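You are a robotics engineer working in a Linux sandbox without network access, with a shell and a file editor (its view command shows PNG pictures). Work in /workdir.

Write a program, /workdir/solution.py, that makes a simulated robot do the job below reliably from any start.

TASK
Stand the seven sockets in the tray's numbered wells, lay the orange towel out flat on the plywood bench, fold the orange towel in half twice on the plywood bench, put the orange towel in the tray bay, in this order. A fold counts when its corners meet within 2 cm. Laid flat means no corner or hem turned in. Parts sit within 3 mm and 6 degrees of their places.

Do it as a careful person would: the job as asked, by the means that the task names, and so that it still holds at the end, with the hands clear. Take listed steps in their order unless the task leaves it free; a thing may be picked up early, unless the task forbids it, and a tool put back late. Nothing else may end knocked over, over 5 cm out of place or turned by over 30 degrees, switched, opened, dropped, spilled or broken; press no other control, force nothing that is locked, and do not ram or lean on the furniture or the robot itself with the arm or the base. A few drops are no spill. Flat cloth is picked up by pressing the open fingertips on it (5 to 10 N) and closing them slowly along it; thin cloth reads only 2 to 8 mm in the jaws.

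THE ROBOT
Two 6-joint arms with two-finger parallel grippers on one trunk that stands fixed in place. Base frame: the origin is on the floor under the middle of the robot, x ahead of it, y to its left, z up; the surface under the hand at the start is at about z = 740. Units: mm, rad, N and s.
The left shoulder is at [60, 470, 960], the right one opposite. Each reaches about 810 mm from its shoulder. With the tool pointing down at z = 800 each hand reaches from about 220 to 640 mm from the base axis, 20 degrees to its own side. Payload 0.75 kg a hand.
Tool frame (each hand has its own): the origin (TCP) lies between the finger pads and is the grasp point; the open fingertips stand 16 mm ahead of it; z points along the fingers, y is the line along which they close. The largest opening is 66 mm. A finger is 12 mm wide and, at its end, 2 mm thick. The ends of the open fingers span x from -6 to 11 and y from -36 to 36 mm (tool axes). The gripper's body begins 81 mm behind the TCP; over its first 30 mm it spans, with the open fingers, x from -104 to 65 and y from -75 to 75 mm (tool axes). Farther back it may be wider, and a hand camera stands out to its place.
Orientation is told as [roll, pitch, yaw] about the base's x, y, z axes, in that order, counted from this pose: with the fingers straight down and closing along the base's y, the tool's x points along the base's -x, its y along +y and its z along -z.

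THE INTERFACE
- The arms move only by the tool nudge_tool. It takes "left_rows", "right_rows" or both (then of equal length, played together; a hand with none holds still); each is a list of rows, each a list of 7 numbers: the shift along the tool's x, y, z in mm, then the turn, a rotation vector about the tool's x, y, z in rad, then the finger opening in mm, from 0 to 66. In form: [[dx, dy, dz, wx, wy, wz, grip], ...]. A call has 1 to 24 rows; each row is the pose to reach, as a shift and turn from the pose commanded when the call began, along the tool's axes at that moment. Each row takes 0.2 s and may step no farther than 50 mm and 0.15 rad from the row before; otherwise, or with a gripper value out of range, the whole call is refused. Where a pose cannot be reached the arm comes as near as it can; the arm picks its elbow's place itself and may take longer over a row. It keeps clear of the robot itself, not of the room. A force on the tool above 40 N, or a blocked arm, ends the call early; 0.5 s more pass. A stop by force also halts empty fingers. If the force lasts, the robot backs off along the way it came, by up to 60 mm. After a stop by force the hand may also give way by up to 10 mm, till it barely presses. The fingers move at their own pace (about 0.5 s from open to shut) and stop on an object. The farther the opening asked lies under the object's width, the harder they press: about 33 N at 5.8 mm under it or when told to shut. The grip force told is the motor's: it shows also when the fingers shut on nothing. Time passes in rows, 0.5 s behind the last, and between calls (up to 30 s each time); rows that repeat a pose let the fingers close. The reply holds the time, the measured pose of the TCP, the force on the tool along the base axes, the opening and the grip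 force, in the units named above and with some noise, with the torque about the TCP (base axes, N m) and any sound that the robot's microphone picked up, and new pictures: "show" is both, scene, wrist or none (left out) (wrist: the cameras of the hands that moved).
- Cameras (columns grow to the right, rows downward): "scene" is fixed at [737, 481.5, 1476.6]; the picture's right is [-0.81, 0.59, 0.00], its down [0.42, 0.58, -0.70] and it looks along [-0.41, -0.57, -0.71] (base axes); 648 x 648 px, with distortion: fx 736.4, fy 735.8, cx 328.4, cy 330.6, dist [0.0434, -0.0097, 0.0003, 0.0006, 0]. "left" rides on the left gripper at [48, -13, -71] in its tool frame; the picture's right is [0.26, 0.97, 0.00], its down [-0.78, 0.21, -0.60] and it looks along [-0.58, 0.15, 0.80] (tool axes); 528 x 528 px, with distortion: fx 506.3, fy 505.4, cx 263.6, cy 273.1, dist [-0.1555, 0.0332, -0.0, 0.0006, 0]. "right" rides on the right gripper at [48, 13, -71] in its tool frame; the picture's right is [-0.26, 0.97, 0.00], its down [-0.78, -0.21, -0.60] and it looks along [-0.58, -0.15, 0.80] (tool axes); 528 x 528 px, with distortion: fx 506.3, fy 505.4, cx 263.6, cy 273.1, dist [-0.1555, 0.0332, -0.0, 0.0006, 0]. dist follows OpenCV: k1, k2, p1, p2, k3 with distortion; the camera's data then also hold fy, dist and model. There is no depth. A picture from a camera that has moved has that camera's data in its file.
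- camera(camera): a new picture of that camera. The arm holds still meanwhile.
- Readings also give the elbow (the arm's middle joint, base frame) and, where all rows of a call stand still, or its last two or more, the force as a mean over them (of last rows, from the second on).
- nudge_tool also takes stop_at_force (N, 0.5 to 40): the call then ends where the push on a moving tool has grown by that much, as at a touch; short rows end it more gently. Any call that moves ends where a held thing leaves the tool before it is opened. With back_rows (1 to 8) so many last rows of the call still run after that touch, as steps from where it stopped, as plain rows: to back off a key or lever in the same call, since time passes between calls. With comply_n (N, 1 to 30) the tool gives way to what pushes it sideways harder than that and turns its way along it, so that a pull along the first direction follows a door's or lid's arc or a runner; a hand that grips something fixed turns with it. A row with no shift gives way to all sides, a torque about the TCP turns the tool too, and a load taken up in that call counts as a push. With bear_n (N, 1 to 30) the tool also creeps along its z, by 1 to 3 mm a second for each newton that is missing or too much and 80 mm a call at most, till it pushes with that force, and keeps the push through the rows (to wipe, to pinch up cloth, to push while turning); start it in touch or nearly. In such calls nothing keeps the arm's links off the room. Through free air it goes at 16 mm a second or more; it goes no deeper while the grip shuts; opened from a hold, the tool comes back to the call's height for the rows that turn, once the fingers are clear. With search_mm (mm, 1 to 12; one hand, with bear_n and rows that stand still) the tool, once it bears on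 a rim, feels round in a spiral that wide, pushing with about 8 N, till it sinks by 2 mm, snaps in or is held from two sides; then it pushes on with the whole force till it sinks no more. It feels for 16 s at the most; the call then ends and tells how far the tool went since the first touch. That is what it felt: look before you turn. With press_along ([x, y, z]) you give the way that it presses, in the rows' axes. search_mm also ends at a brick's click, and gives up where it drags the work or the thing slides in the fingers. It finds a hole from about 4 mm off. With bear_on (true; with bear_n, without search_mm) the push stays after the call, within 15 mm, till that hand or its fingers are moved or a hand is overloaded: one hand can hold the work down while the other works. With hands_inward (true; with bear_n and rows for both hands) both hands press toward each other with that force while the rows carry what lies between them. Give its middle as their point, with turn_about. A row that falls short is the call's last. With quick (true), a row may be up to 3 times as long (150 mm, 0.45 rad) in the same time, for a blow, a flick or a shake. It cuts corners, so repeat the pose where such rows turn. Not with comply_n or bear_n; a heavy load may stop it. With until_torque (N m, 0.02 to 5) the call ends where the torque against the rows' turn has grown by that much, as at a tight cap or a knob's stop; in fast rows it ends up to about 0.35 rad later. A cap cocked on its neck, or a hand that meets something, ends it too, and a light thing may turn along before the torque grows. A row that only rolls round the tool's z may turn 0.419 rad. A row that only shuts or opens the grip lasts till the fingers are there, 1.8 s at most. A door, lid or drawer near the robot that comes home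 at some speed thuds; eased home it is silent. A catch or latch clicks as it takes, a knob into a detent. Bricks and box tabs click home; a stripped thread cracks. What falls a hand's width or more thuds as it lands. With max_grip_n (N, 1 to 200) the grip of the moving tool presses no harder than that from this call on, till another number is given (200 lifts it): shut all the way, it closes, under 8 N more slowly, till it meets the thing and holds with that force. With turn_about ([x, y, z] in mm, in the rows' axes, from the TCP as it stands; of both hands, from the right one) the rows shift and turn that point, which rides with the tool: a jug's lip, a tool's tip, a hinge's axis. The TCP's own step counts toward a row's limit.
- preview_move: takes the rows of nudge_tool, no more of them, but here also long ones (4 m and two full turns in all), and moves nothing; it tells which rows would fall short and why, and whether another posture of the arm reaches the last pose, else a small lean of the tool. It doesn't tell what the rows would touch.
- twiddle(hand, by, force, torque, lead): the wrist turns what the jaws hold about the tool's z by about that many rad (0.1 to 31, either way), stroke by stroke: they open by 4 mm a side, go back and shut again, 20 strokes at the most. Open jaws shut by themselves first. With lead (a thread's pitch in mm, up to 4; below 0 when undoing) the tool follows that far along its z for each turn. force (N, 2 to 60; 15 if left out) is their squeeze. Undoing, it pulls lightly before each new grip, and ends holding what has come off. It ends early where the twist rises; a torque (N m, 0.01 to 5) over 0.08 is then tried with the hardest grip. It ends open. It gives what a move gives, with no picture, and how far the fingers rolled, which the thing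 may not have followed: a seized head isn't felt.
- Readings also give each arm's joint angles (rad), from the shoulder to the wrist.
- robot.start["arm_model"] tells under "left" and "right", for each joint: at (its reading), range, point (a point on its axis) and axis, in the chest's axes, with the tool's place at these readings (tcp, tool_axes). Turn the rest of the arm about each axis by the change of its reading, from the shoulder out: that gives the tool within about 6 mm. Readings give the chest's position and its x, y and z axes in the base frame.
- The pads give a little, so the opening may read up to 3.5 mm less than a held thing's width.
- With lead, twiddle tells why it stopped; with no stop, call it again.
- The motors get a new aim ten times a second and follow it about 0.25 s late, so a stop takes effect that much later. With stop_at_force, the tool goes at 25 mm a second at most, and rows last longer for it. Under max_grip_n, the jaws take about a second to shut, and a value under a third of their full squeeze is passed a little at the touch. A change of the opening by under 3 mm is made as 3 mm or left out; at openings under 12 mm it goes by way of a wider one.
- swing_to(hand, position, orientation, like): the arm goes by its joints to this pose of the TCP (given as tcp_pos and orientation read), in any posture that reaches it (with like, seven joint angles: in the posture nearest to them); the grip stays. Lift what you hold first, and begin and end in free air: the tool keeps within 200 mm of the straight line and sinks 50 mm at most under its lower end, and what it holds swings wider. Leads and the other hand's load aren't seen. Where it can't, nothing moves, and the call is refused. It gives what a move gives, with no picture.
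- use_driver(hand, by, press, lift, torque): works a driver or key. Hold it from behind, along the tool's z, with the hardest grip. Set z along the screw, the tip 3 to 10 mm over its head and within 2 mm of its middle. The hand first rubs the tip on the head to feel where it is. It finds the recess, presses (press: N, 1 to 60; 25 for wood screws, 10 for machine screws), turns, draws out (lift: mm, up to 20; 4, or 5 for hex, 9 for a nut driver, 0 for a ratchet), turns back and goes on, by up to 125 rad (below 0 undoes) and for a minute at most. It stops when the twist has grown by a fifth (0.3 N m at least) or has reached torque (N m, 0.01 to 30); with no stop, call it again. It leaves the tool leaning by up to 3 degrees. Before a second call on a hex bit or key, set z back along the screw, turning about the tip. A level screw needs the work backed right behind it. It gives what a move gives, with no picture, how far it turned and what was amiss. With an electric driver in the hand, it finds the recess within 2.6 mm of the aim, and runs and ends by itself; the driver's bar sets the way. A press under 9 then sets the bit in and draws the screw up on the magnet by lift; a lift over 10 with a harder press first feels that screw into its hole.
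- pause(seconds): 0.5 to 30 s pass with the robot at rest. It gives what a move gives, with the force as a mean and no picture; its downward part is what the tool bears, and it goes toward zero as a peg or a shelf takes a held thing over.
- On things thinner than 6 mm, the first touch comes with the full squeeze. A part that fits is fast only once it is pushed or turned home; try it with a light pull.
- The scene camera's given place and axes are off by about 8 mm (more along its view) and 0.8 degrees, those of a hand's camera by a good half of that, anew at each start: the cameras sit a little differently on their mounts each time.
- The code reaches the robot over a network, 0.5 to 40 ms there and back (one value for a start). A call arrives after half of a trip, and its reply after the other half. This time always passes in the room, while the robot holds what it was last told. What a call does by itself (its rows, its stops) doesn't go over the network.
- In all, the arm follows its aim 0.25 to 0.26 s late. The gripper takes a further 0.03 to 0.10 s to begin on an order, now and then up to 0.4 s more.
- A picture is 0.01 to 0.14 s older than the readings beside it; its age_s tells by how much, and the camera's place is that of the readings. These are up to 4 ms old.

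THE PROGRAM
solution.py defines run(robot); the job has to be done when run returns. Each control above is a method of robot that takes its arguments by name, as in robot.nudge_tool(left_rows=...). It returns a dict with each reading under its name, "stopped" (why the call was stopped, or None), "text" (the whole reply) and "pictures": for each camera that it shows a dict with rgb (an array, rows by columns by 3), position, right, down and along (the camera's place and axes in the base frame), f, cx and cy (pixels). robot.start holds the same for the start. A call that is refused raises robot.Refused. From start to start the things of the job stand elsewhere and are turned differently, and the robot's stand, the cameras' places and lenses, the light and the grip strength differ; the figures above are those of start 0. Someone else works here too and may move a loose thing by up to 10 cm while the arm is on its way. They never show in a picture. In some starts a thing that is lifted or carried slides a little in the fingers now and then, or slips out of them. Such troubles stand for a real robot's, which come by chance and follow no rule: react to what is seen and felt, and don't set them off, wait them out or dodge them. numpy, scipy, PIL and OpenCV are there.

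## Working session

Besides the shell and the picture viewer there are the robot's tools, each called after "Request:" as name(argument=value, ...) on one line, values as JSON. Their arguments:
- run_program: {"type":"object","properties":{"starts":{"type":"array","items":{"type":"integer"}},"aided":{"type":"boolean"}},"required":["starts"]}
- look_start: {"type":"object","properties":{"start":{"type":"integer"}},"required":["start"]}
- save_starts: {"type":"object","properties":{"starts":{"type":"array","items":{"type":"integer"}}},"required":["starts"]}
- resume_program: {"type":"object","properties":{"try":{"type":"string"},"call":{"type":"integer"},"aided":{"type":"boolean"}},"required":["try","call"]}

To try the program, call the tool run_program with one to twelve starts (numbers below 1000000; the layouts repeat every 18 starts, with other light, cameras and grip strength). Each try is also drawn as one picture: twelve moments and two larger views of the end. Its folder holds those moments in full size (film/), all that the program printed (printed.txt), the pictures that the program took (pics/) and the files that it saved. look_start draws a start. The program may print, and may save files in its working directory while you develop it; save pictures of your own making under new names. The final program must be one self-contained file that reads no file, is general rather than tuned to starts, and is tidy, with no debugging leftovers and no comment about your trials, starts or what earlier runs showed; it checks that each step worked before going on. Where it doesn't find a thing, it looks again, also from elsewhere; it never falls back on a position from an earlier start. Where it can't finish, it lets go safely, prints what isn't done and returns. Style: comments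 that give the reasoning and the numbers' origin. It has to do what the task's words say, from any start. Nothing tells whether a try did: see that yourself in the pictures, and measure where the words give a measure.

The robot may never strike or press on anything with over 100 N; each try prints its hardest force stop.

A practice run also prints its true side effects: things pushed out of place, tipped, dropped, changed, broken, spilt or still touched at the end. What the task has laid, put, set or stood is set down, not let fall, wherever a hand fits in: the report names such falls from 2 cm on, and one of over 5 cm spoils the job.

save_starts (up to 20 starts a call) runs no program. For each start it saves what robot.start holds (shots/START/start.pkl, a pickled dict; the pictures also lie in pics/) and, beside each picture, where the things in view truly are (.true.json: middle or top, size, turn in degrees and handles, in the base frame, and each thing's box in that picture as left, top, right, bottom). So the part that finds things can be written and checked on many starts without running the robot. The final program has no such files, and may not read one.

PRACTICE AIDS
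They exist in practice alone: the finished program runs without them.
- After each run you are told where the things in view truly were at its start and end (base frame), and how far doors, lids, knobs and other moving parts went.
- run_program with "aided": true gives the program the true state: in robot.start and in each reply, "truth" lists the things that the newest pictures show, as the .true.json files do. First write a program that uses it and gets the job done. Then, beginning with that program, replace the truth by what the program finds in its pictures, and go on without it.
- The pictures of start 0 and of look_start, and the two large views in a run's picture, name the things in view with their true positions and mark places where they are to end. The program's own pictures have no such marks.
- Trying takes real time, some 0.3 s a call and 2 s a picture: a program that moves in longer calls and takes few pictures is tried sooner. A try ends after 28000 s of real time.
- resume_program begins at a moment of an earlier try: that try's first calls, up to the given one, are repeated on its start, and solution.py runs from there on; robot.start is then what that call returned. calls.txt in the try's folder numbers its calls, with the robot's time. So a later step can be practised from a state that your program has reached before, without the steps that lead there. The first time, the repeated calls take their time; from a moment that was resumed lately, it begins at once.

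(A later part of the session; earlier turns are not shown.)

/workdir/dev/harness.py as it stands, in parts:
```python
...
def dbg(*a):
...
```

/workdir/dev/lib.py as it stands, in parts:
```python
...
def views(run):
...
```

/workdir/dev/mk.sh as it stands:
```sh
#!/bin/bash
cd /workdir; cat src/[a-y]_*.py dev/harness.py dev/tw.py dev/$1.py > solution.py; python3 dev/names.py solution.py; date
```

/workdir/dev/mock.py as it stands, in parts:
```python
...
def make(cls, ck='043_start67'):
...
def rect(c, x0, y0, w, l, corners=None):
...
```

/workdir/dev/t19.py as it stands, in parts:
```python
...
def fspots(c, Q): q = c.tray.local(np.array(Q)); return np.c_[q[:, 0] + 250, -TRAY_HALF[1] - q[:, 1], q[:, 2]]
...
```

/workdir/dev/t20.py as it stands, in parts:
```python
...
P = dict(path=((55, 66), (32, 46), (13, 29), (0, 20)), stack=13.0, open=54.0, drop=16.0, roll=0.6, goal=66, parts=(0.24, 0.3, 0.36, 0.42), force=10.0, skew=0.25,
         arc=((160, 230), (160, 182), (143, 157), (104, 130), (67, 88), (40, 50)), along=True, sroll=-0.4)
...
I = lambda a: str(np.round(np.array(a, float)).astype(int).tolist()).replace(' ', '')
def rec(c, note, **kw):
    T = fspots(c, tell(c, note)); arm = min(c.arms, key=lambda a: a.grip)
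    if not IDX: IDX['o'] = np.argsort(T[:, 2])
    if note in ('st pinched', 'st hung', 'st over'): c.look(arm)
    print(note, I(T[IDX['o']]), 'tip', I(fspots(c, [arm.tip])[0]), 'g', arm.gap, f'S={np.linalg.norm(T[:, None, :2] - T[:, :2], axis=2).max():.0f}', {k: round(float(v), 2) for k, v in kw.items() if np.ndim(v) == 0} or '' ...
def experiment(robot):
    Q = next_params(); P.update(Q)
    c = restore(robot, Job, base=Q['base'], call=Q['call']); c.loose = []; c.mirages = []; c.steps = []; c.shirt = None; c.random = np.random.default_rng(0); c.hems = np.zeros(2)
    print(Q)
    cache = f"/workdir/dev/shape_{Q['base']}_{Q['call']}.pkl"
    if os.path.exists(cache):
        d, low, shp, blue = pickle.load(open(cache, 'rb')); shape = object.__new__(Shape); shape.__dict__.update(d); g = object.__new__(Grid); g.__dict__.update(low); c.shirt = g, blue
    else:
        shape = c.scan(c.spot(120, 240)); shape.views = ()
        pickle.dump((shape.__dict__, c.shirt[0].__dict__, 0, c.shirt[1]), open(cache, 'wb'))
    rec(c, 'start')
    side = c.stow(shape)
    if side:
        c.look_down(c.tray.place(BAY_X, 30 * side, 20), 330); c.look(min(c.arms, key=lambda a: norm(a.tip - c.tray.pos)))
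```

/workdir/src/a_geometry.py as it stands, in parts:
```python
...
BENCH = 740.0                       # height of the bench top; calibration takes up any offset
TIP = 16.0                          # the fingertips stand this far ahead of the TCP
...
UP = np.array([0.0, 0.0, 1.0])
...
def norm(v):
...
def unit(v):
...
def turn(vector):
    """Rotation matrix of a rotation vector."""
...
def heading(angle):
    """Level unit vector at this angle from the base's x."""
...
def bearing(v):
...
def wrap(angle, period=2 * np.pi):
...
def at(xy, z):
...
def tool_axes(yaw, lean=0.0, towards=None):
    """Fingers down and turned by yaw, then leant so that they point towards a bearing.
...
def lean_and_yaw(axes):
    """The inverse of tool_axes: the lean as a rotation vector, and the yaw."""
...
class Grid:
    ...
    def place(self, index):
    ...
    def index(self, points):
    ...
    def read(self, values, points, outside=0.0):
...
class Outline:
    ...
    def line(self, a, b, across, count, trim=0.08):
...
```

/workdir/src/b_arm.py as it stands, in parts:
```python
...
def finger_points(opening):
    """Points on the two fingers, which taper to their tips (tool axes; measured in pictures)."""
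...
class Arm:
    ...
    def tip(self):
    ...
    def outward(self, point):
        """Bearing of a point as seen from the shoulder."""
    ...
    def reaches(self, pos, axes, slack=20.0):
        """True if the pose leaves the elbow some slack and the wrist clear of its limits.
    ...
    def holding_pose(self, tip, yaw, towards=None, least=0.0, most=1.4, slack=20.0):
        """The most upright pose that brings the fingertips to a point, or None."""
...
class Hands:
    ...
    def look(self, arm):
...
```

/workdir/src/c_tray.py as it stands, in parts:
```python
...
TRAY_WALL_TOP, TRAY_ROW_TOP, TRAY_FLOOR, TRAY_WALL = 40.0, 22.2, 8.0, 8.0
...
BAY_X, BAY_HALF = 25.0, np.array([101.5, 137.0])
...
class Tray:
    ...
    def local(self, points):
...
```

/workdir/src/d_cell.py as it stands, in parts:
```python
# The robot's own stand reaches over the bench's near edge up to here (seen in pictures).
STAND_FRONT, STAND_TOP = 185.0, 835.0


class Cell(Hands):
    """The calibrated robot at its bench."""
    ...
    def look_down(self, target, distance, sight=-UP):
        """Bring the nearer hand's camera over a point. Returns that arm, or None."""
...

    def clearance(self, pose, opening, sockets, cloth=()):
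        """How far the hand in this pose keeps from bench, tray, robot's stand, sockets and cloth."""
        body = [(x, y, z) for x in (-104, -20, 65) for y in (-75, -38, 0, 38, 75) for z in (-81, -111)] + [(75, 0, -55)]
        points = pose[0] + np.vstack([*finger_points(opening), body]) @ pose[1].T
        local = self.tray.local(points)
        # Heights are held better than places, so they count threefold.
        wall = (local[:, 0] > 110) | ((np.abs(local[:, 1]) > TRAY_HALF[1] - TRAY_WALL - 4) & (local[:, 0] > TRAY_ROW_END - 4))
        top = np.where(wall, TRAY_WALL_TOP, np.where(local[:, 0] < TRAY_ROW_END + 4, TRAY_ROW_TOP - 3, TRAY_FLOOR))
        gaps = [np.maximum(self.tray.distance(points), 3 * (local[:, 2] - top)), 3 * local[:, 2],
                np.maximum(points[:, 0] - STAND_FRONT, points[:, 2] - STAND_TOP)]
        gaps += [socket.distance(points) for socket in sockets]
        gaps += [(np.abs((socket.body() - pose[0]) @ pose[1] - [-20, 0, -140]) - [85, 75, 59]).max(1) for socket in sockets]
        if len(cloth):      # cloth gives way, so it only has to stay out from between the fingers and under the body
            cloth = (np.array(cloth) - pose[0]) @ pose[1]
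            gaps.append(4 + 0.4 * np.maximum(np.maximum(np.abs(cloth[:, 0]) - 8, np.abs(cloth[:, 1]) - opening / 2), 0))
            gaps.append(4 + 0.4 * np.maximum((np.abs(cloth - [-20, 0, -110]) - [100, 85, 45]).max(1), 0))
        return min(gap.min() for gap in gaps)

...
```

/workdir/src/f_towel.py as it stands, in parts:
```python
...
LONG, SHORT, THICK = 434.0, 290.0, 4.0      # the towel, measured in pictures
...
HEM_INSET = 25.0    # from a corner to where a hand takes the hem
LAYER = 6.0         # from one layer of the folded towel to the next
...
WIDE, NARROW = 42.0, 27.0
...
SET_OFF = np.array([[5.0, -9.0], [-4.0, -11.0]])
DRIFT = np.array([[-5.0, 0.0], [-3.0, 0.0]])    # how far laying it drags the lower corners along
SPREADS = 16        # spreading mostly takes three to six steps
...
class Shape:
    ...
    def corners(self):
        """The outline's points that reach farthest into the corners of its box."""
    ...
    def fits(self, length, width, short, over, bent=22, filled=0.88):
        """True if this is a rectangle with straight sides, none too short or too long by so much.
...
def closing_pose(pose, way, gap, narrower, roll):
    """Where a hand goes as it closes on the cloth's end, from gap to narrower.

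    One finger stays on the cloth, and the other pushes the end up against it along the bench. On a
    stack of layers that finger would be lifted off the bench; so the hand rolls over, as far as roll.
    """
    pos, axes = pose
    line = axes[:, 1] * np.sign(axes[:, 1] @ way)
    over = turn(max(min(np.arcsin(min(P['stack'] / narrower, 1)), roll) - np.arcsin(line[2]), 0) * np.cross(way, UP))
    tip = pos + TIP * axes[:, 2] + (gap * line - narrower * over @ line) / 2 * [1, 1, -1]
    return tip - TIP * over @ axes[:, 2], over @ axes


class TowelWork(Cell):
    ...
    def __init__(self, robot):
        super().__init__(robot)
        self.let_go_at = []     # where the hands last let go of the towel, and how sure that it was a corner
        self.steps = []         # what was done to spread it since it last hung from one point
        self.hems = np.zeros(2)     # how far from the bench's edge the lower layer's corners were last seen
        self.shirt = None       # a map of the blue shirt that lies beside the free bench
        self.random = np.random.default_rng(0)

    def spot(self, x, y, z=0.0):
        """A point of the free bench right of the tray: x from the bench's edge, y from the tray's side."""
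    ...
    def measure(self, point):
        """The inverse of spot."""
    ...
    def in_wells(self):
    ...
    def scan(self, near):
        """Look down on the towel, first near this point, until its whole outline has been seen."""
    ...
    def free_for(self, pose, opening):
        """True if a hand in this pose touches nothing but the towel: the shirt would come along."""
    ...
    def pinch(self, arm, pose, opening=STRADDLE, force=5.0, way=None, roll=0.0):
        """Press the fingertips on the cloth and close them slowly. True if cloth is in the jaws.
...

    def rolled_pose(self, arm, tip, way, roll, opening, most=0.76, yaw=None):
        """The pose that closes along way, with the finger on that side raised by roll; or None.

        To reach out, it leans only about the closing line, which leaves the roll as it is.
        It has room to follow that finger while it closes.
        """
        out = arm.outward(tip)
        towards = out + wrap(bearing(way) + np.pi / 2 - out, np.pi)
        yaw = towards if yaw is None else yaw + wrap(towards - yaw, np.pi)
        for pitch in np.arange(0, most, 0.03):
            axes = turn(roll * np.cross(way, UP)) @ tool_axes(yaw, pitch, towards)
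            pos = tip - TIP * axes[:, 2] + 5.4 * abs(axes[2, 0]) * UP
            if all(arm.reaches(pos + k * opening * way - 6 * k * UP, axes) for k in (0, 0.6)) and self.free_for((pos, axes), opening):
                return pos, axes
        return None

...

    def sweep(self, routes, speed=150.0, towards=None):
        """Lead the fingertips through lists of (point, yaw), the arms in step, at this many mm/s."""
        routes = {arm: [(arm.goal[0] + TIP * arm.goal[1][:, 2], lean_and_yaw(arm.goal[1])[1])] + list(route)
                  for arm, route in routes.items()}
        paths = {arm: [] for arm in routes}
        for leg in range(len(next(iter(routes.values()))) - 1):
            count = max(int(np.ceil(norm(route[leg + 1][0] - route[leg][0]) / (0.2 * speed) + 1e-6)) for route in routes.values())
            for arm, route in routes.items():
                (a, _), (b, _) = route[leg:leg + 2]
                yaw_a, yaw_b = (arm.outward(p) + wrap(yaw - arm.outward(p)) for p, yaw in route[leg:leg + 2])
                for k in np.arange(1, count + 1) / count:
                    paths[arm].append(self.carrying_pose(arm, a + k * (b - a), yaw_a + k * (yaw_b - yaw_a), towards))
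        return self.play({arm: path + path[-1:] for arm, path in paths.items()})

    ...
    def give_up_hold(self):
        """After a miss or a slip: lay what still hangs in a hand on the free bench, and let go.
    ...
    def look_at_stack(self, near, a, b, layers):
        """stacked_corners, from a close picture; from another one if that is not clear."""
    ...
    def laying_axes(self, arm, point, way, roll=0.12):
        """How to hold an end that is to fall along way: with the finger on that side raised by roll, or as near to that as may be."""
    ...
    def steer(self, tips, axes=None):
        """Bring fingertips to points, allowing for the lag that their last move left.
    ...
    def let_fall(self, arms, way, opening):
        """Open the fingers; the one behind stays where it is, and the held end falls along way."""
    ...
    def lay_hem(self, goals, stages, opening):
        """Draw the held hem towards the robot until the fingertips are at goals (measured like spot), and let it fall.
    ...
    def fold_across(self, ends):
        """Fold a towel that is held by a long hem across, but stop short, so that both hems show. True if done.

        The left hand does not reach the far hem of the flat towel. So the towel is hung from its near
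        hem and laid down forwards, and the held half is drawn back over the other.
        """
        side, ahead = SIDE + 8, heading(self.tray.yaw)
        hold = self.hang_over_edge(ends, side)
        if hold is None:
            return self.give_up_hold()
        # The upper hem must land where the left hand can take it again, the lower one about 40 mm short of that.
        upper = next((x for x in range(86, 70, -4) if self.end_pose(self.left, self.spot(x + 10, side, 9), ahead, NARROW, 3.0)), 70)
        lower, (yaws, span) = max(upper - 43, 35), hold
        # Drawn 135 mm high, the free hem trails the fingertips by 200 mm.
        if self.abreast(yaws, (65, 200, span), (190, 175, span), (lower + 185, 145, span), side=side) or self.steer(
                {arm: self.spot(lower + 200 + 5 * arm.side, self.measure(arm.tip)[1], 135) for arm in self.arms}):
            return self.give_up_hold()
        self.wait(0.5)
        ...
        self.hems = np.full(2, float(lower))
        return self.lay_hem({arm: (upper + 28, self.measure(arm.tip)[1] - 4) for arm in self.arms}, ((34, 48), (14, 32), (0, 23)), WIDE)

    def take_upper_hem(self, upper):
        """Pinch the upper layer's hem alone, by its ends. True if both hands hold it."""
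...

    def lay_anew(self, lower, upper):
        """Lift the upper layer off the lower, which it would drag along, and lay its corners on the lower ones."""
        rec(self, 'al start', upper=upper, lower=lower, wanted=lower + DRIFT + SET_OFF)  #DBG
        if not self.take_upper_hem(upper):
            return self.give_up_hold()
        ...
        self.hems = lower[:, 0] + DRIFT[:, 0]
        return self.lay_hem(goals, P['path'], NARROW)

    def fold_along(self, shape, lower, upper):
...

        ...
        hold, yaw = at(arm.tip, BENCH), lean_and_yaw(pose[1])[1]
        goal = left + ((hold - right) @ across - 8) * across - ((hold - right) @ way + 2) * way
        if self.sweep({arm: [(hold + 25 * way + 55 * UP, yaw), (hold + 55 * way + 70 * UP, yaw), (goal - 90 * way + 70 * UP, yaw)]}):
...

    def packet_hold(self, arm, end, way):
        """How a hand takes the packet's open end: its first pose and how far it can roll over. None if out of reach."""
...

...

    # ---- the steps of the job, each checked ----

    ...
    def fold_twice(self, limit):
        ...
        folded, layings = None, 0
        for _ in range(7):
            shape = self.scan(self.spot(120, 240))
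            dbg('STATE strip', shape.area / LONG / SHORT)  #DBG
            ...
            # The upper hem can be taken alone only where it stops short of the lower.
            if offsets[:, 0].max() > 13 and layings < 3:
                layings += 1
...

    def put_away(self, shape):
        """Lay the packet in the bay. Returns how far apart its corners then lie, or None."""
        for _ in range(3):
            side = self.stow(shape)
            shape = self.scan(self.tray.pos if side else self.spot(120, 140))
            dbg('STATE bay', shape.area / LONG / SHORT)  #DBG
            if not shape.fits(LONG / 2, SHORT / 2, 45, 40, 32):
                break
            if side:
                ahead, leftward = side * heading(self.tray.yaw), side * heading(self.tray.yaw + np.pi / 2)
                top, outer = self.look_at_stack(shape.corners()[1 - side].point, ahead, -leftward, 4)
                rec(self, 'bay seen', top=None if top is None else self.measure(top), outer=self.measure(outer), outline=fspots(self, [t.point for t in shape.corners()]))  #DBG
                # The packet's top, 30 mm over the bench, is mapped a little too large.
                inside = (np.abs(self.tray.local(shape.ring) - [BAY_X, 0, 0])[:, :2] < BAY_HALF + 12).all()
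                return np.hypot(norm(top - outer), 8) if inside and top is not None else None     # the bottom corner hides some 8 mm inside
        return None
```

```bash
cd /workdir; python3 - <<'EOF'
s=open('src/f_towel.py').read()
def sub(old,new):
    global s
    assert s.count(old)==1,(s.count(old),old)
    s=s.replace(old,new)
sub("""    over = turn(max(min(np.arcsin(min(P['stack'] / narrower, 1)), roll) - np.arcsin(line[2]), 0) * np.cross(way, UP))
""","""    closed = min((gap - narrower) / max(gap - 16, 1), 1)
    over = turn(closed * max(roll - np.arcsin(line[2]), 0) * np.cross(way, UP))
""")
old=s[s.index("    def rolled_pose("):s.index("    def sweep(")]
sub(old,'''    def rolled_pose(self, arm, tip, way, roll, opening, most=0.76, yaw=None, over=0.0):
        """The pose that closes along way, with the finger on that side raised by roll; or None.

        To reach out, it leans only about the closing line, which leaves the roll as it is.
        It has room to follow that finger while it closes, and to roll over as far as over.
        """
        out = arm.outward(tip)
        towards = out + wrap(bearing(way) + np.pi / 2 - out, np.pi)
        yaw = towards if yaw is None else yaw + wrap(towards - yaw, np.pi)
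        for pitch in np.arange(0, most, 0.03):
            axes, last = (turn(k * np.cross(way, UP)) @ tool_axes(yaw, pitch, towards) for k in (roll, max(roll, over) if over else roll))
            point = tip + 5.4 * abs(axes[2, 0]) * UP
            pose, shut = (point - TIP * axes[:, 2], axes), (point + 0.6 * opening * way - 4 * UP - TIP * last[:, 2], last)
            if arm.reaches(*pose) and arm.reaches(*shut) and self.free_for(pose, opening):
                return pose if not over or self.clearance(shut, 12.0, self.in_wells(), body=RAIL) > 0 else None
        return None

    def end_pose(self, arm, end, way, opening, drop, most=0.76, over=0.0):
        """The pose with one fingertip on the cloth and the other, lower by drop, 8 mm before its end.

        way points into the cloth. None if out of reach.
        """
        poses = (self.rolled_pose(arm, end - 8 * way + opening / 2 * (np.cos(roll) * way + np.sin(roll) * UP), way, roll, opening, most, over=over)
                 for roll in drop / opening - np.array([0, 0.04, 0.08]))
        return next(filter(None, poses), None)

''')
old=s[s.index("    def packet_hold("):s.index("    # ---- the steps of the job")]
sub(old,'''    def bay_goal(self, arm, inset):
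        """Where a hand lays the packet's open end, held at inset from its hems: on that hand's side of the bay."""
        return self.tray.place(BAY_X + arm.side * (inset - SHORT / 4), arm.side * 64, TRAY_FLOOR)

    def take_packet(self, shape):
        """Pinch the packet's open end. Returns the hand, its inset and the way into the cloth; or None.

        Held close to the corners, none of these can droop and be tucked under. The jaws open wide, to
        gather the bottom layer too, which stops short of the others.
        """
        a, b, c, d = (tip.point for tip in shape.corners())
        way = unit(b + c - a - d)
        for arm, over, inset, opening in product(self.arms, P['overs'], P['insets'], P['opens']):
            goal = self.bay_goal(arm, inset)
            pose = self.end_pose(arm, a + inset * unit(d - a) - P.get('out', 0) * way, way, opening, P['drop'], 0.5, over)
            if pose and arm.holding_pose(goal, 0, arm.outward(goal), most=0.5):
                held = self.pinch(arm, pose, opening, 10.0, way, over)
                rec(self, 'st pinched', inset=inset, over=over, opening=opening)  #DBG
                return (arm, inset, way) if held else None
        return None

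    def stow(self, arm, inset, way):
        """Carry the held packet into the bay. The right hand has to turn it about for that.

        Returns the gap between the fingers just before they let go, or None if the hold was lost.
        """
        goal, trailing = self.bay_goal(arm, inset), heading(self.tray.yaw - arm.side * np.pi / 2)
        start, yaw = at(arm.tip, BENCH), lean_and_yaw(arm.goal[1])[1]
        route = [(start + 30 * way + 90 * UP, yaw), (start + 60 * way + 265 * UP, yaw)]
        yaw += bearing(trailing) - bearing(way)
        # The packet hangs with its middle under the hand. Its fold touches down near the bay's end,
        # and the hand comes down on an arc round it, leaning along the bay so as not to turn it.
        back = trailing + arm.side * 0.28 * heading(self.tray.yaw)
        arc = [(goal + k * back + z * UP, yaw) for k, z in ((160, 255), (160, 230), (160, 182), (143, 157), (104, 130), (67, 88), (40, 50))]
        if self.sweep({arm: route + arc[:1]}) or self.sweep({arm: arc[1:]}, 100, bearing(trailing)):
            return self.give_up_hold()
        # Drawn along for a little, held as they were picked up, the layers all come taut and lie as they did.
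        axes = {arm: self.laying_axes(arm, goal + 22 * UP, -trailing, P['sroll'])}
        if any(self.steer({arm: goal + k * back + z * UP}, axes) for k, z in ((22, 28), (0, P['sz']))):
            return self.give_up_hold()
        rec(self, 'st over')  #DBG
        gap = arm.gap
        self.let_fall([arm], -trailing, 50.0)
        rec(self, 'st laid')  #DBG
        return gap

''')
old=s[s.index("    def put_away("):]
sub(old,'''    def put_away(self, shape):
        """Lay the packet in the bay. Returns how far apart its corners then lie, or None."""
        # Freshly gathered, four layers read 11 mm or more and three about 10; drawn flat by their weight, 9 and 7.
        for least in (10.5, 10.5, 8.0, 8.0):
            hold = self.take_packet(shape)
            gap = self.stow(*hold) if hold and hold[0].gap > least else self.give_up_hold()
            shape = self.scan(self.tray.pos if gap else self.spot(120, 140))
            dbg('STATE bay', shape.area / LONG / SHORT, gap)  #DBG
            if not shape.fits(LONG / 2, SHORT / 2, 45, 40, 32):
                break
            if gap:
                return self.spread_in_bay(shape, hold[0].side, 8 if gap > 8.2 else 18)
        return None

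    def spread_in_bay(self, shape, side, hidden):
        """How far apart the stowed packet's corners lie, or None; its bottom one hides about so far inside."""
        ahead, leftward = side * heading(self.tray.yaw), side * heading(self.tray.yaw + np.pi / 2)
        top, outer = self.look_at_stack(shape.corners()[1 - side].point, ahead, -leftward, 4)
        rec(self, 'bay seen', top=None if top is None else self.measure(top), outer=self.measure(outer), outline=fspots(self, [t.point for t in shape.corners()]))  #DBG
        # The packet's top, 30 mm over the bench, is mapped a little too large.
        inside = (np.abs(self.tray.local(shape.ring) - [BAY_X, 0, 0])[:, :2] < BAY_HALF + 12).all()
        return np.hypot(norm(top - outer), hidden) if inside and top is not None else None
''')
# first fold
sub("self.measure(arm.tip)[1] - 4) for arm in self.arms}, ((34, 48)","self.measure(arm.tip)[1] + 5) for arm in self.arms}, ((34, 48)")
sub("return self.lay_hem(goals, P['path'], NARROW)","return self.lay_hem(goals, ((55, 66), (32, 46), (13, 29), (0, 20)), NARROW)")
sub("DRIFT = np.array([[-5.0, 0.0], [-3.0, 0.0]])","DRIFT = np.array([[-7.0, 0.0], [-3.0, 0.0]])")
old=s[s.index("    def take_upper_hem("):s.index("    def lay_anew(")]
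sub(old,'''    def take_upper_hem(self, lower, upper):
        """Pinch the upper layer's hem alone, by its ends. True if both hands hold it.

        The finger before the hem must be low enough to catch it, yet not so low that it drags the
        lower layer along. One layer reads 2.7 mm; what a hand finds in its jaws corrects its next try.
        """
        a, b = (self.spot(*corner, LAYER + 3) for corner in upper)
        way = np.cross(UP, unit(b - a))
        for arm, corner, overhang in zip(self.arms, (a, b), lower[:, 1] - upper[:, 1]):
            insets = (np.clip(arm.side * overhang + 18, HEM_INSET, 38), HEM_INSET, 18, 12)
            poses = (self.end_pose(arm, corner + arm.side * inset * unit(b - a), way, NARROW, self.drops[arm]) for inset in insets)
            pose = next(filter(None, poses), None)
            if pose is None:
                return False
            if not self.pinch(arm, pose, NARROW, 5.0, way) or arm.gap > 4.3:
                self.drops[arm] = np.clip(self.drops[arm] - 1.5 * np.sign(arm.gap - 2.7), 0, 3.5)
                rec(self, 'al missed', arm=arm.name)  #DBG
                return False
        rec(self, 'al pinched')  #DBG
        return True

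''')
sub("if not self.take_upper_hem(upper):","if not self.take_upper_hem(lower, upper):")
sub("        self.shirt = None       # a map","        self.drops = dict.fromkeys(self.arms, 2.0)      # see take_upper_hem\n        self.shirt = None       # a map")
sub("""        for _ in range(7):
            shape = self.scan(self.spot(120, 240))""","""        for _ in range(9):
            shape = self.scan(self.spot(120, 240))""")
sub("if offsets[:, 0].max() > 13 and layings < 3:","if offsets[:, 0].max() > 13 and layings < 5:")
sub("- ((hold - right) @ way + 2) * way","- ((hold - right) @ way + 5) * way")
open('src/f_towel.py','w').write(s)

s=open('src/d_cell.py').read()
sub('''    def clearance(self, pose, opening, sockets, cloth=()):
        """How far the hand in this pose keeps from bench, tray, robot's stand, sockets and cloth."""
        body = [(x, y, z) for x in (-104, -20, 65) for y in (-75, -38, 0, 38, 75) for z in (-81, -111)] + [(75, 0, -55)]
        points = pose[0] + np.vstack([*finger_points(opening), body]) @ pose[1].T''','''    def clearance(self, pose, opening, sockets, cloth=(), body=BODY):
        """How far the hand in this pose keeps from bench, tray, robot's stand, sockets and cloth."""
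        hull = [(x, y, z) for x in np.linspace(*body, 3) for y in (-75, -38, 0, 38, 75) for z in (-81, -111)] + [(75, 0, -55)]
        points = pose[0] + np.vstack([*finger_points(opening), hull]) @ pose[1].T''')
sub("- [-20, 0, -140]) - [85, 75, 59]).max(1)","- [np.mean(body), 0, -140]) - [np.ptp(body) / 2, 75, 59]).max(1)")
sub("STAND_FRONT, STAND_TOP = 185.0, 835.0\n","""STAND_FRONT, STAND_TOP = 185.0, 835.0
# From where to where along the tool's x the gripper's body reaches, and its rail, which alone is 150 mm wide.
BODY, RAIL = (-104.0, 65.0), (-30.0, 30.0)
""")
open('src/d_cell.py','w').write(s)
EOF
head -20 src/a_geometry.py
```

```text
from contextlib import suppress

import cv2
import numpy as np
from scipy import ndimage
from scipy.spatial.transform import Rotation

# ======================================================================================
# Geometry and pictures
# ======================================================================================

BENCH = 740.0                       # height of the bench top; calibration takes up any offset
TIP = 16.0                          # the fingertips stand this far ahead of the TCP
OPEN = 66.0                         # largest opening of the fingers
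UP = np.array([0.0, 0.0, 1.0])
FINGERS_DOWN = np.diag([-1.0, 1.0, -1.0])   # tool axes (columns) at roll = pitch = yaw = 0


class Stuck(Exception):
    """A step cannot be finished; the text says why."""
```

```bash
cd /workdir; python3 - <<'EOF'
s=open('src/f_towel.py').read()
old='''            if arm.reaches(*pose) and arm.reaches(*shut) and self.free_for(pose, opening):
                return pose if not over or self.clearance(shut, 12.0, self.in_wells(), body=RAIL) > 0 else None
'''
assert old in s
s=s.replace(old,'''            if (arm.reaches(*pose) and arm.reaches(*shut) and self.free_for(pose, opening)
                    and (not over or self.clearance(shut, 12.0, self.in_wells(), body=RAIL) > 3)):
                return pose
''')
s=s.replace("for k in (roll, max(roll, over) if over else roll))","for k in (roll, over or roll))")
open('src/f_towel.py','w').write(s)
s=open('src/a_geometry.py').read()
s=s.replace("from contextlib import suppress\n","from contextlib import suppress\nfrom itertools import product\n")
open('src/a_geometry.py','w').write(s)
import re
s=open('dev/t20.py').read()
s=re.sub(r"P = dict\(path=.*?sroll=-0.4\)","P = dict(overs=(0.6, 0.45), insets=(35, 25), opens=(62.0, 54.0), drop=14.0, sroll=-0.4, sz=17)",s,flags=re.S)
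s=s.replace("    side = c.stow(shape)\n    if side:\n        c.look_down(c.tray.place(BAY_X, 30 * side, 20), 330); c.look(min(c.arms, key=lambda a: norm(a.tip - c.tray.pos)))\n","    print('RESULT', c.put_away(shape))\n")
s=s.replace("c.hems = np.zeros(2)","c.hems = np.zeros(2); c.drops = dict.fromkeys(c.arms, 2.0)")
s=s.replace("if note in ('st pinched', 'st hung', 'st over'): c.look(arm)","if note == 'bay seen': print('top', I(kw['top'] if kw['top'] is not None else 0), 'outer', I(kw['outer']))")
s=s.replace("for k, v in kw.items() if np.ndim(v) == 0}","for k, v in kw.items() if v is not None and np.ndim(v) == 0}")
open('dev/t20.py','w').write(s)
s=open('dev/t19.py').read()
s=re.sub(r"P = dict\(stack.*?sroll=-0.4\)","P = dict(overs=(0.6, 0.45), insets=(35, 25), opens=(62.0, 54.0), drop=14.0, sroll=-0.4, sz=17)",s,flags=re.S)
open('dev/t19.py','w').write(s)
EOF
cat > dev/m7.py <<'EOF'
from mock import *
class Y(X):
    def pinch(self, arm, pose, opening, force, way, over): self.got=(arm.name[0], over, opening, round(float(np.arcsin(pose[1][0,2])),2)); return True
S.rec=lambda *a,**k: None
for ck in ('047_start115','048_start121','047_start105','047_start101','047_start91','048_start125','048_start113','049_start146','049_start141'):
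  c=make(Y,ck); row=[]
  for x,y in ((30,20),(45,15),(45,28),(60,20),(75,30)):
    sh=rect(c,x,y,148,217); h=c.take_packet(sh); row.append(h and (*c.got,h[1]))
  print(c.tray.pos[:2].round(),*row)
EOF
dev/mk.sh t19 && python3 -c "import solution"; cd dev; python3 m7.py
```

```text
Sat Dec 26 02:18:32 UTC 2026
[503.  22.] None None None None None
[503.  82.] None None None None None
[503.  66.] None None None None None
[552. 125.] None None None None None
[507. 221.] None None None None None
[561. 171.] None None None None None
[504. 167.] None None None None None
[550. 174.] None None None None None
[504.  69.] None None None None None
```

```bash
cd /workdir; sed -i 's/self.clearance(shut, 12.0, self.in_wells(), body=RAIL) > 3/self.clearance((shut[0] + 7 * UP, last), 0.0, self.in_wells(), body=RAIL) > 6/' src/f_towel.py; dev/mk.sh t19 && python3 -c "import solution"; cd dev; python3 m7.py
```

```text
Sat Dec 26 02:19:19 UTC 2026
[503.  22.] ('r', 0.6, 62.0, 0.0, 35) ('r', 0.6, 62.0, 0.0, 35) ('r', 0.6, 62.0, 0.0, 35) ('r', 0.6, 62.0, 0.0, 35) ('r', 0.6, 62.0, 0.15, 35)
[503.  82.] ('l', 0.6, 62.0, -0.0, 35) ('l', 0.6, 62.0, 0.03, 35) ('l', 0.6, 62.0, 0.15, 35) ('l', 0.6, 62.0, 0.12, 35) ('l', 0.6, 62.0, 0.33, 35)
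[503.  66.] ('l', 0.6, 62.0, 0.18, 35) ('l', 0.6, 62.0, 0.18, 35) ('l', 0.6, 62.0, 0.36, 35) ('l', 0.6, 62.0, 0.33, 35) ('l', 0.6, 54.0, 0.42, 35)
[552. 125.] ('l', 0.6, 62.0, 0.0, 35) ('l', 0.6, 62.0, 0.0, 35) ('l', 0.6, 62.0, 0.06, 35) ('l', 0.6, 62.0, 0.06, 35) ('l', 0.6, 62.0, 0.21, 35)
[507. 221.] ('l', 0.6, 62.0, -0.0, 35) ('l', 0.6, 62.0, -0.0, 35) ('l', 0.6, 62.0, -0.0, 35) ('l', 0.6, 62.0, -0.0, 35) ('l', 0.6, 62.0, 0.15, 35)
[561. 171.] ('l', 0.6, 62.0, -0.0, 35) ('l', 0.6, 62.0, -0.0, 35) ('l', 0.6, 62.0, -0.0, 35) ('l', 0.6, 62.0, -0.0, 35) ('l', 0.6, 62.0, 0.15, 35)
[504. 167.] ('l', 0.6, 62.0, -0.0, 35) ('l', 0.6, 62.0, -0.0, 35) ('l', 0.6, 62.0, -0.0, 35) ('l', 0.6, 62.0, -0.0, 35) ('l', 0.6, 62.0, 0.15, 35)
[550. 174.] ('l', 0.6, 62.0, 0.0, 35) ('l', 0.6, 62.0, 0.0, 35) ('l', 0.6, 62.0, 0.0, 35) ('l', 0.6, 62.0, 0.0, 35) ('l', 0.6, 62.0, 0.15, 35)
[504.  69.] ('l', 0.6, 62.0, 0.15, 35) ('l', 0.6, 62.0, 0.18, 35) ('l', 0.6, 62.0, 0.36, 35) ('l', 0.6, 62.0, 0.33, 35) ('l', 0.6, 54.0, 0.42, 35)
```

```bash
cd /workdir; python3 - <<'EOF'
import json
B=dict(base='049_start146',call=396)
json.dump([dict(B,out=10),dict(B,sz=11),dict(base='049_start151',call=559)],open('dev/queue.json','w'))
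EOF
dev/mk.sh t20 && python3 -c "import solution"
```

```text
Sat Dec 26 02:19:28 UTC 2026
```

Request:
resume_program(try="049_start146", call=396, aided=true)

```text
start 146: the program ran to its end; ended at 741 s after 23 calls; force stops 1, the hardest at 40 N; side effects: none; picture: runs/056_start146/film.png
truly, at the start (base frame, mm): eleven millimetre socket middle [325.0, -57.0, 758.0], turned 30.0 degrees; thirteen millimetre socket middle [354.0, 191.0, 759.0], turned 61.0 degrees; fifteen millimetre socket middle [308.0, 195.0, 760.0], turned 0.0 degrees; seventeen millimetre socket middle [377.0, 263.0, 760.0], turned -69.0 degrees; nineteen millimetre socket middle [338.0, 6.0, 761.0], turned 1.0 degrees; twenty-two millimetre socket middle [383.0, 71.0, 762.0], turned 100.0 degrees; twenty-four millimetre socket middle [395.0, -58.0, 762.0], turned -160.0 degrees; orange towel middle [556.0, -116.0, 761.0], its own corners [[589.0, -135.0, 743.0], [633.0, -26.0, 743.0], [396.0, -118.0, 745.0], [583.0, -251.0, 743.0]], 27% lying open; plywood bench top [650.0, 10.0, 740.0], turned 90.0 degrees; tray bay top [577.0, 173.0, 748.0], turned -90.0 degrees; call-out tray middle [552.0, 173.0, 760.0], turned -90.0 degrees; red tape gun middle [508.0, 419.0, 769.0], turned 2.0 degrees
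truly, at the end (base frame, mm): eleven millimetre socket middle [452.0, 294.0, 766.0], turned 70.0 degrees; thirteen millimetre socket middle [452.0, 264.0, 767.0], turned 43.0 degrees; fifteen millimetre socket middle [452.0, 229.0, 768.0], turned 8.0 degrees; seventeen millimetre socket middle [452.0, 192.0, 768.0], turned -72.0 degrees; nineteen millimetre socket middle [452.0, 153.0, 769.0], turned 19.0 degrees; twenty-two millimetre socket middle [453.0, 108.0, 770.0], turned 97.0 degrees; twenty-four millimetre socket middle [452.0, 63.0, 770.0], turned -146.0 degrees; orange towel middle [573.0, 159.0, 763.0], its own corners [[512.0, 260.0, 768.0], [511.0, 273.0, 760.0], [513.0, 266.0, 754.0], [507.0, 257.0, 751.0]], 25% lying open; plywood bench top [650.0, 10.0, 740.0], turned 90.0 degrees; tray bay top [578.0, 173.0, 748.0], turned -90.0 degrees; call-out tray middle [552.0, 173.0, 760.0], turned -90.0 degrees; red tape gun middle [508.0, 419.0, 769.0], turned 2.0 degrees; blue t-shirt middle [527.0, -592.0, 768.0], its own corners (two of the hem, then the upper outer ends) [[441.0, -593.0, 741.0], [552.0, -556.0, 741.0], [426.0, -733.0, 748.0], [479.0, -472.0, 741.0]], the middle of its top edge [669.0, -656.0, 742.0], 21% lying open
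truly, parts that move: brown carton right bottom flap turns from 90 (shut) to 0 (open) degrees: -0 at the start, -0 to -0 on the way, -0 at the end; brown carton back bottom flap turns from 90 (shut) to 0 (open) degrees: 0 at the start, 0 to 0 on the way, 0 at the end; brown carton right wall turns from 90 (shut) to 0 (open) degrees: 2 at the start, 2 to 2 on the way, 2 at the end; brown carton back wall turns from 90 (shut) to 0 (open) degrees: 178 at the start, 178 to 178 on the way, 178 at the end; brown carton right top flap turns from 90 (shut) to 0 (open) degrees: -0 at the start, -0 to -0 on the way, -0 at the end
{'base': '049_start146', 'call': 396, 'out': 10}
start [[43,31,3],[47,23,9],[42,23,17],[45,35,20]] tip [68,58,163] g 65.5 S=12 
st pinched [[59,41,4],[63,43,10],[57,37,21],[57,53,38]] tip [83,63,8] g 13.9 S=16 {'inset': 35.0, 'over': 0.6, 'opening': 62.0}
st over [[215,-225,22],[219,-227,28],[212,-228,45],[213,-210,59]] tip [237,-207,26] g 12.6 S=18 
st laid [[205,-229,11],[211,-238,14],[209,-245,20],[210,-232,28]] tip [237,-227,93] g 50.2 S=16 
top [210,-231,32] outer [208,-244,32]
bay seen [[205,-229,11],[211,-238,14],[209,-245,20],[210,-232,28]] tip [237,-225,168] g 65.9 S=16 
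RESULT 15.763882770434432
```

Request:
resume_program(try="049_start146", call=396, aided=true)

```text
start 146: the program ran to its end; ended at 739 s after 22 calls; force stops 0; side effects: none; picture: runs/057_start146/film.png
truly, at the start (base frame, mm): eleven millimetre socket middle [325.0, -57.0, 758.0], turned 30.0 degrees; thirteen millimetre socket middle [354.0, 191.0, 759.0], turned 61.0 degrees; fifteen millimetre socket middle [308.0, 195.0, 760.0], turned 0.0 degrees; seventeen millimetre socket middle [377.0, 263.0, 760.0], turned -69.0 degrees; nineteen millimetre socket middle [338.0, 6.0, 761.0], turned 1.0 degrees; twenty-two millimetre socket middle [383.0, 71.0, 762.0], turned 100.0 degrees; twenty-four millimetre socket middle [395.0, -58.0, 762.0], turned -160.0 degrees; orange towel middle [556.0, -116.0, 761.0], its own corners [[589.0, -135.0, 743.0], [633.0, -26.0, 743.0], [396.0, -118.0, 745.0], [583.0, -251.0, 743.0]], 27% lying open; plywood bench top [650.0, 10.0, 740.0], turned 90.0 degrees; tray bay top [577.0, 173.0, 748.0], turned -90.0 degrees; call-out tray middle [552.0, 173.0, 760.0], turned -90.0 degrees; red tape gun middle [508.0, 419.0, 769.0], turned 2.0 degrees
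truly, at the end (base frame, mm): eleven millimetre socket middle [452.0, 294.0, 766.0], turned 70.0 degrees; thirteen millimetre socket middle [452.0, 264.0, 767.0], turned 43.0 degrees; seventeen millimetre socket middle [452.0, 192.0, 768.0], turned -72.0 degrees; nineteen millimetre socket middle [452.0, 153.0, 769.0], turned 19.0 degrees; twenty-two millimetre socket middle [453.0, 108.0, 770.0], turned 97.0 degrees; twenty-four millimetre socket middle [452.0, 63.0, 770.0], turned -146.0 degrees; orange towel middle [576.0, 169.0, 763.0], its own corners [[516.0, 272.0, 765.0], [516.0, 286.0, 756.0], [518.0, 281.0, 751.0], [520.0, 256.0, 751.0]], 25% lying open; plywood bench top [650.0, 10.0, 740.0], turned 90.0 degrees; tray bay top [577.0, 173.0, 748.0], turned -90.0 degrees; call-out tray middle [552.0, 173.0, 760.0], turned -90.0 degrees; red tape gun middle [508.0, 419.0, 769.0], turned 2.0 degrees; blue t-shirt middle [527.0, -592.0, 768.0], its own corners (two of the hem, then the upper outer ends) [[441.0, -593.0, 741.0], [552.0, -556.0, 741.0], [426.0, -733.0, 748.0], [479.0, -472.0, 741.0]], the middle of its top edge [669.0, -656.0, 742.0], 21% lying open
truly, parts that move: brown carton right bottom flap turns from 90 (shut) to 0 (open) degrees: -0 at the start, -0 to -0 on the way, -0 at the end; brown carton back bottom flap turns from 90 (shut) to 0 (open) degrees: 0 at the start, 0 to 0 on the way, 0 at the end; brown carton right wall turns from 90 (shut) to 0 (open) degrees: 2 at the start, 2 to 2 on the way, 2 at the end; brown carton back wall turns from 90 (shut) to 0 (open) degrees: 178 at the start, 178 to 178 on the way, 178 at the end; brown carton right top flap turns from 90 (shut) to 0 (open) degrees: -0 at the start, -0 to -0 on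 the way, -0 at the end
{'base': '049_start146', 'call': 396, 'sz': 11}
start [[43,31,3],[47,23,9],[42,23,17],[45,35,20]] tip [68,58,163] g 65.5 S=12 
st pinched [[57,58,5],[56,60,11],[53,51,20],[53,62,38]] tip [81,77,8] g 12.8 S=11 {'inset': 35.0, 'over': 0.6, 'opening': 62.0}
st over [[218,-219,21],[213,-217,29],[214,-227,48],[213,-212,60]] tip [238,-203,25] g 10.3 S=15 
st laid [[218,-228,11],[216,-253,11],[214,-258,16],[214,-244,25]] tip [237,-229,87] g 49.8 S=30 
top [215,-243,32] outer [215,-258,32]
bay seen [[218,-228,11],[216,-253,11],[214,-258,16],[214,-244,25]] tip [240,-235,166] g 65.7 S=30 
RESULT 17.442763542512395
```

```bash
cd /workdir; grep -h "stopped" runs/056*/log.txt | cut -c1-420 | head -3; grep -h -B1 -A1 "stopped" runs/056*/log.txt | cut -c1-150 | head; grep -h "pressed" -A1 runs/057*/log.txt | cut -c1-150; cd dev; python3 zc.py 4 200 057:405 057:410 057:413 057:418 056:406 056:411 056:414 056:419 2>&1 | tail -1; python3 -c "
from lib import *
for r in ('056','057'): print([(v.call,v.cam) for v in views(r)])"
```

```text
[404 714s]    mv l tip [376.  -11.4 749.2] goal-p [ -1.8 -18.7  -8.3] rot [-16.9  -0.5   0.2] F [-2.1  2.2  1.3] gap 42.80 stopped in row 9 (left hand): the force on the tool passed its limit at 40 N (the readings are from after the stop); the commanded pose is now the measured one ['stops so far: 1, the hardest at 40 N', 'stopped in row 9 (left hand): the force on the tool passed its limit at 40 N (the readings are 
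[403 712s] pressed [373.6  -7.1 747.6] outer z 0.65 [-6.4  9.2 12.8]
[404 714s]    mv l tip [376.  -11.4 749.2] goal-p [ -1.8 -18.7  -8.3] rot [-16.9  -0.5   0.2] F [-2.1  2.2  1.3] gap 42.80 stopped in row 9 (left hand
[405 718s]    mv l tip [382.1 -34.3 747.7] goal-p [-5.4  5.5 -2.5] rot [ 1.2  0.7 -0.5] F [-3.1  5.1 10.4] gap 13.90  ['stops so far: 1, the hardest a
[403 711s] pressed [375.2 -17.  747.9] outer z 0.74 [-5.6  9.3 12. ]
[404 716s]    mv l tip [380.2 -47.6 748.3] goal-p [-4.2  3.1 -5.2] rot [ 1.   0.8 -0.2] F [-1.8  4.3 11.3] gap 12.80  
[(397, 'scene'), (406, 'scene'), (411, 'scene'), (414, 'scene'), (416, 'left'), (418, 'left'), (419, 'scene')]
[(397, 'scene'), (405, 'scene'), (410, 'scene'), (413, 'scene'), (415, 'left'), (417, 'left'), (418, 'scene')]
```

```bash
cd /workdir; python3 - <<'EOF'
import json
B=dict(base='049_start146',call=396)
json.dump([dict(B,sz=28),dict(B,sz=22,opens=[54.0],out=8),dict(B,sz=20,sroll=0.0),dict(base='049_start151',call=559)],open('dev/queue.json','w'))
EOF
cd dev; python3 zc.py 4 200 057:405 057:410 057:413 057:418 056:406 056:411 056:414 056:419
```

```text
(no output)
```

View /tmp/o.png

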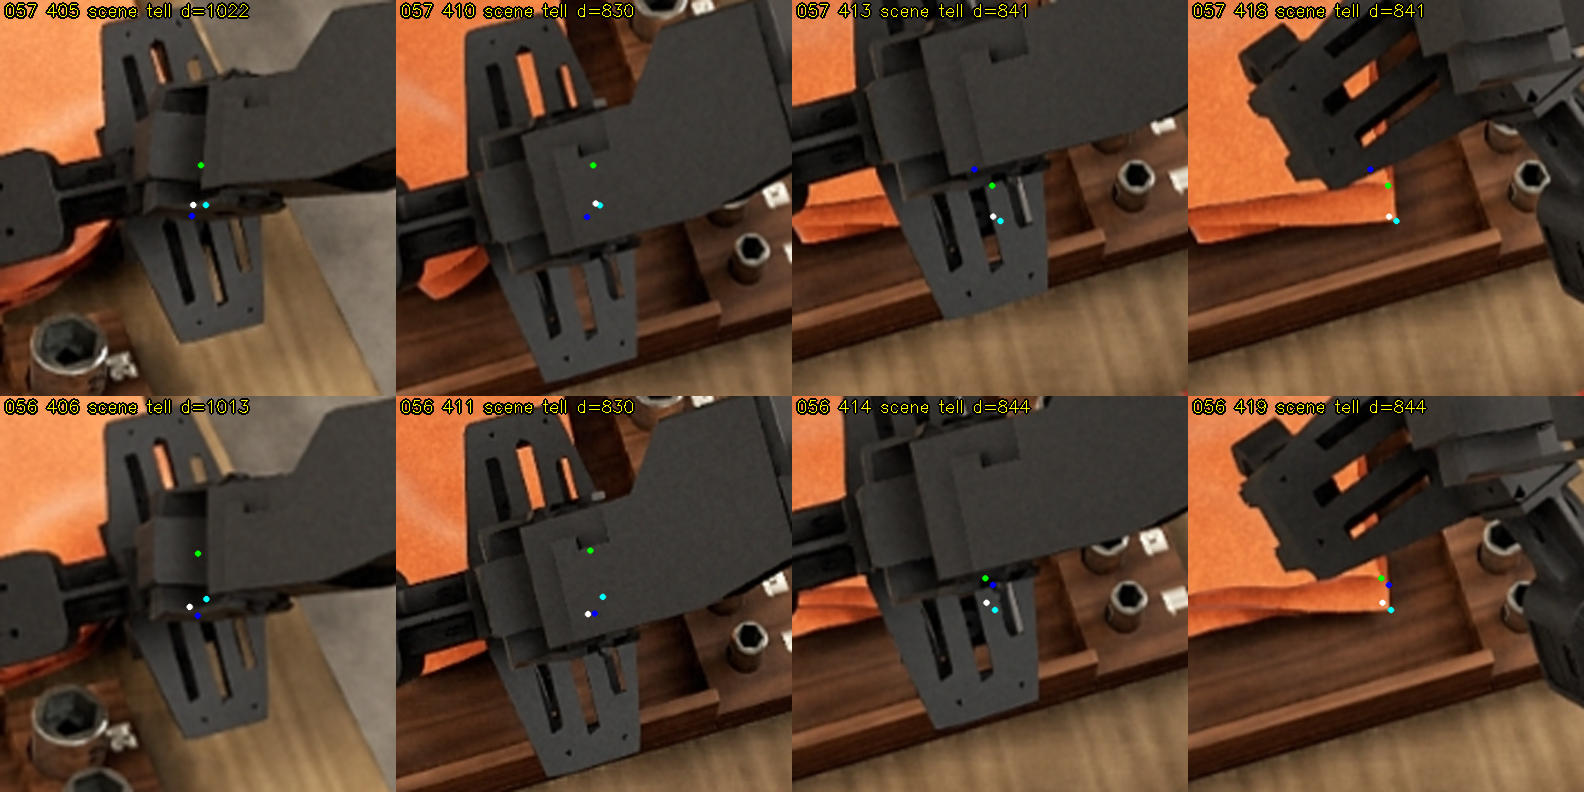

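Request:
resume_program(try="049_start146", call=396, aided=true)

```text
start 146: the program ran to its end; ended at 739 s after 22 calls; force stops 0; side effects: none; picture: runs/058_start146/film.png
truly, at the start (base frame, mm): eleven millimetre socket middle [325.0, -57.0, 758.0], turned 30.0 degrees; thirteen millimetre socket middle [354.0, 191.0, 759.0], turned 61.0 degrees; fifteen millimetre socket middle [308.0, 195.0, 760.0], turned 0.0 degrees; seventeen millimetre socket middle [377.0, 263.0, 760.0], turned -69.0 degrees; nineteen millimetre socket middle [338.0, 6.0, 761.0], turned 1.0 degrees; twenty-two millimetre socket middle [383.0, 71.0, 762.0], turned 100.0 degrees; twenty-four millimetre socket middle [395.0, -58.0, 762.0], turned -160.0 degrees; orange towel middle [556.0, -116.0, 761.0], its own corners [[589.0, -135.0, 743.0], [633.0, -26.0, 743.0], [396.0, -118.0, 745.0], [583.0, -251.0, 743.0]], 27% lying open; plywood bench top [650.0, 10.0, 740.0], turned 90.0 degrees; tray bay top [577.0, 173.0, 748.0], turned -90.0 degrees; call-out tray middle [552.0, 173.0, 760.0], turned -90.0 degrees; red tape gun middle [508.0, 419.0, 769.0], turned 2.0 degrees
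truly, at the end (base frame, mm): eleven millimetre socket middle [452.0, 294.0, 766.0], turned 70.0 degrees; thirteen millimetre socket middle [452.0, 264.0, 767.0], turned 43.0 degrees; seventeen millimetre socket middle [452.0, 192.0, 768.0], turned -72.0 degrees; nineteen millimetre socket middle [452.0, 153.0, 769.0], turned 19.0 degrees; twenty-two millimetre socket middle [453.0, 108.0, 770.0], turned 97.0 degrees; twenty-four millimetre socket middle [452.0, 63.0, 770.0], turned -146.0 degrees; orange towel middle [572.0, 170.0, 761.0], its own corners [[515.0, 276.0, 768.0], [517.0, 289.0, 762.0], [521.0, 289.0, 754.0], [514.0, 280.0, 751.0]], 25% lying open; plywood bench top [650.0, 10.0, 740.0], turned 90.0 degrees; tray bay top [578.0, 173.0, 748.0], turned -90.0 degrees; call-out tray middle [552.0, 173.0, 760.0], turned -90.0 degrees; red tape gun middle [508.0, 419.0, 769.0], turned 2.0 degrees; blue t-shirt middle [527.0, -592.0, 768.0], its own corners (two of the hem, then the upper outer ends) [[441.0, -593.0, 741.0], [552.0, -556.0, 741.0], [426.0, -733.0, 748.0], [479.0, -472.0, 741.0]], the middle of its top edge [669.0, -656.0, 742.0], 21% lying open
truly, parts that move: brown carton right bottom flap turns from 90 (shut) to 0 (open) degrees: -0 at the start, -0 to -0 on the way, -0 at the end; brown carton back bottom flap turns from 90 (shut) to 0 (open) degrees: 0 at the start, 0 to 0 on the way, 0 at the end; brown carton right wall turns from 90 (shut) to 0 (open) degrees: 2 at the start, 2 to 2 on the way, 2 at the end; brown carton back wall turns from 90 (shut) to 0 (open) degrees: 178 at the start, 178 to 178 on the way, 178 at the end; brown carton right top flap turns from 90 (shut) to 0 (open) degrees: -0 at the start, -0 to -0 on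 the way, -0 at the end
{'base': '049_start146', 'call': 396, 'sz': 28}
start [[43,31,3],[47,23,9],[42,23,17],[45,35,20]] tip [68,58,163] g 65.5 S=12 
st pinched [[57,56,2],[58,56,14],[56,48,23],[54,63,38]] tip [81,77,7] g 14.5 S=15 {'inset': 35.0, 'over': 0.6, 'opening': 62.0}
st over [[213,-221,27],[215,-221,43],[215,-231,62],[212,-217,72]] tip [237,-207,36] g 11.3 S=14 
st laid [[212,-252,11],[219,-261,14],[215,-261,22],[213,-248,28]] tip [237,-227,105] g 50.4 S=14 
top [212,-247,32] outer [215,-262,32]
bay seen [[212,-252,11],[219,-261,14],[215,-261,22],[213,-248,28]] tip [239,-238,168] g 65.9 S=14 
RESULT 16.83003267970683
```

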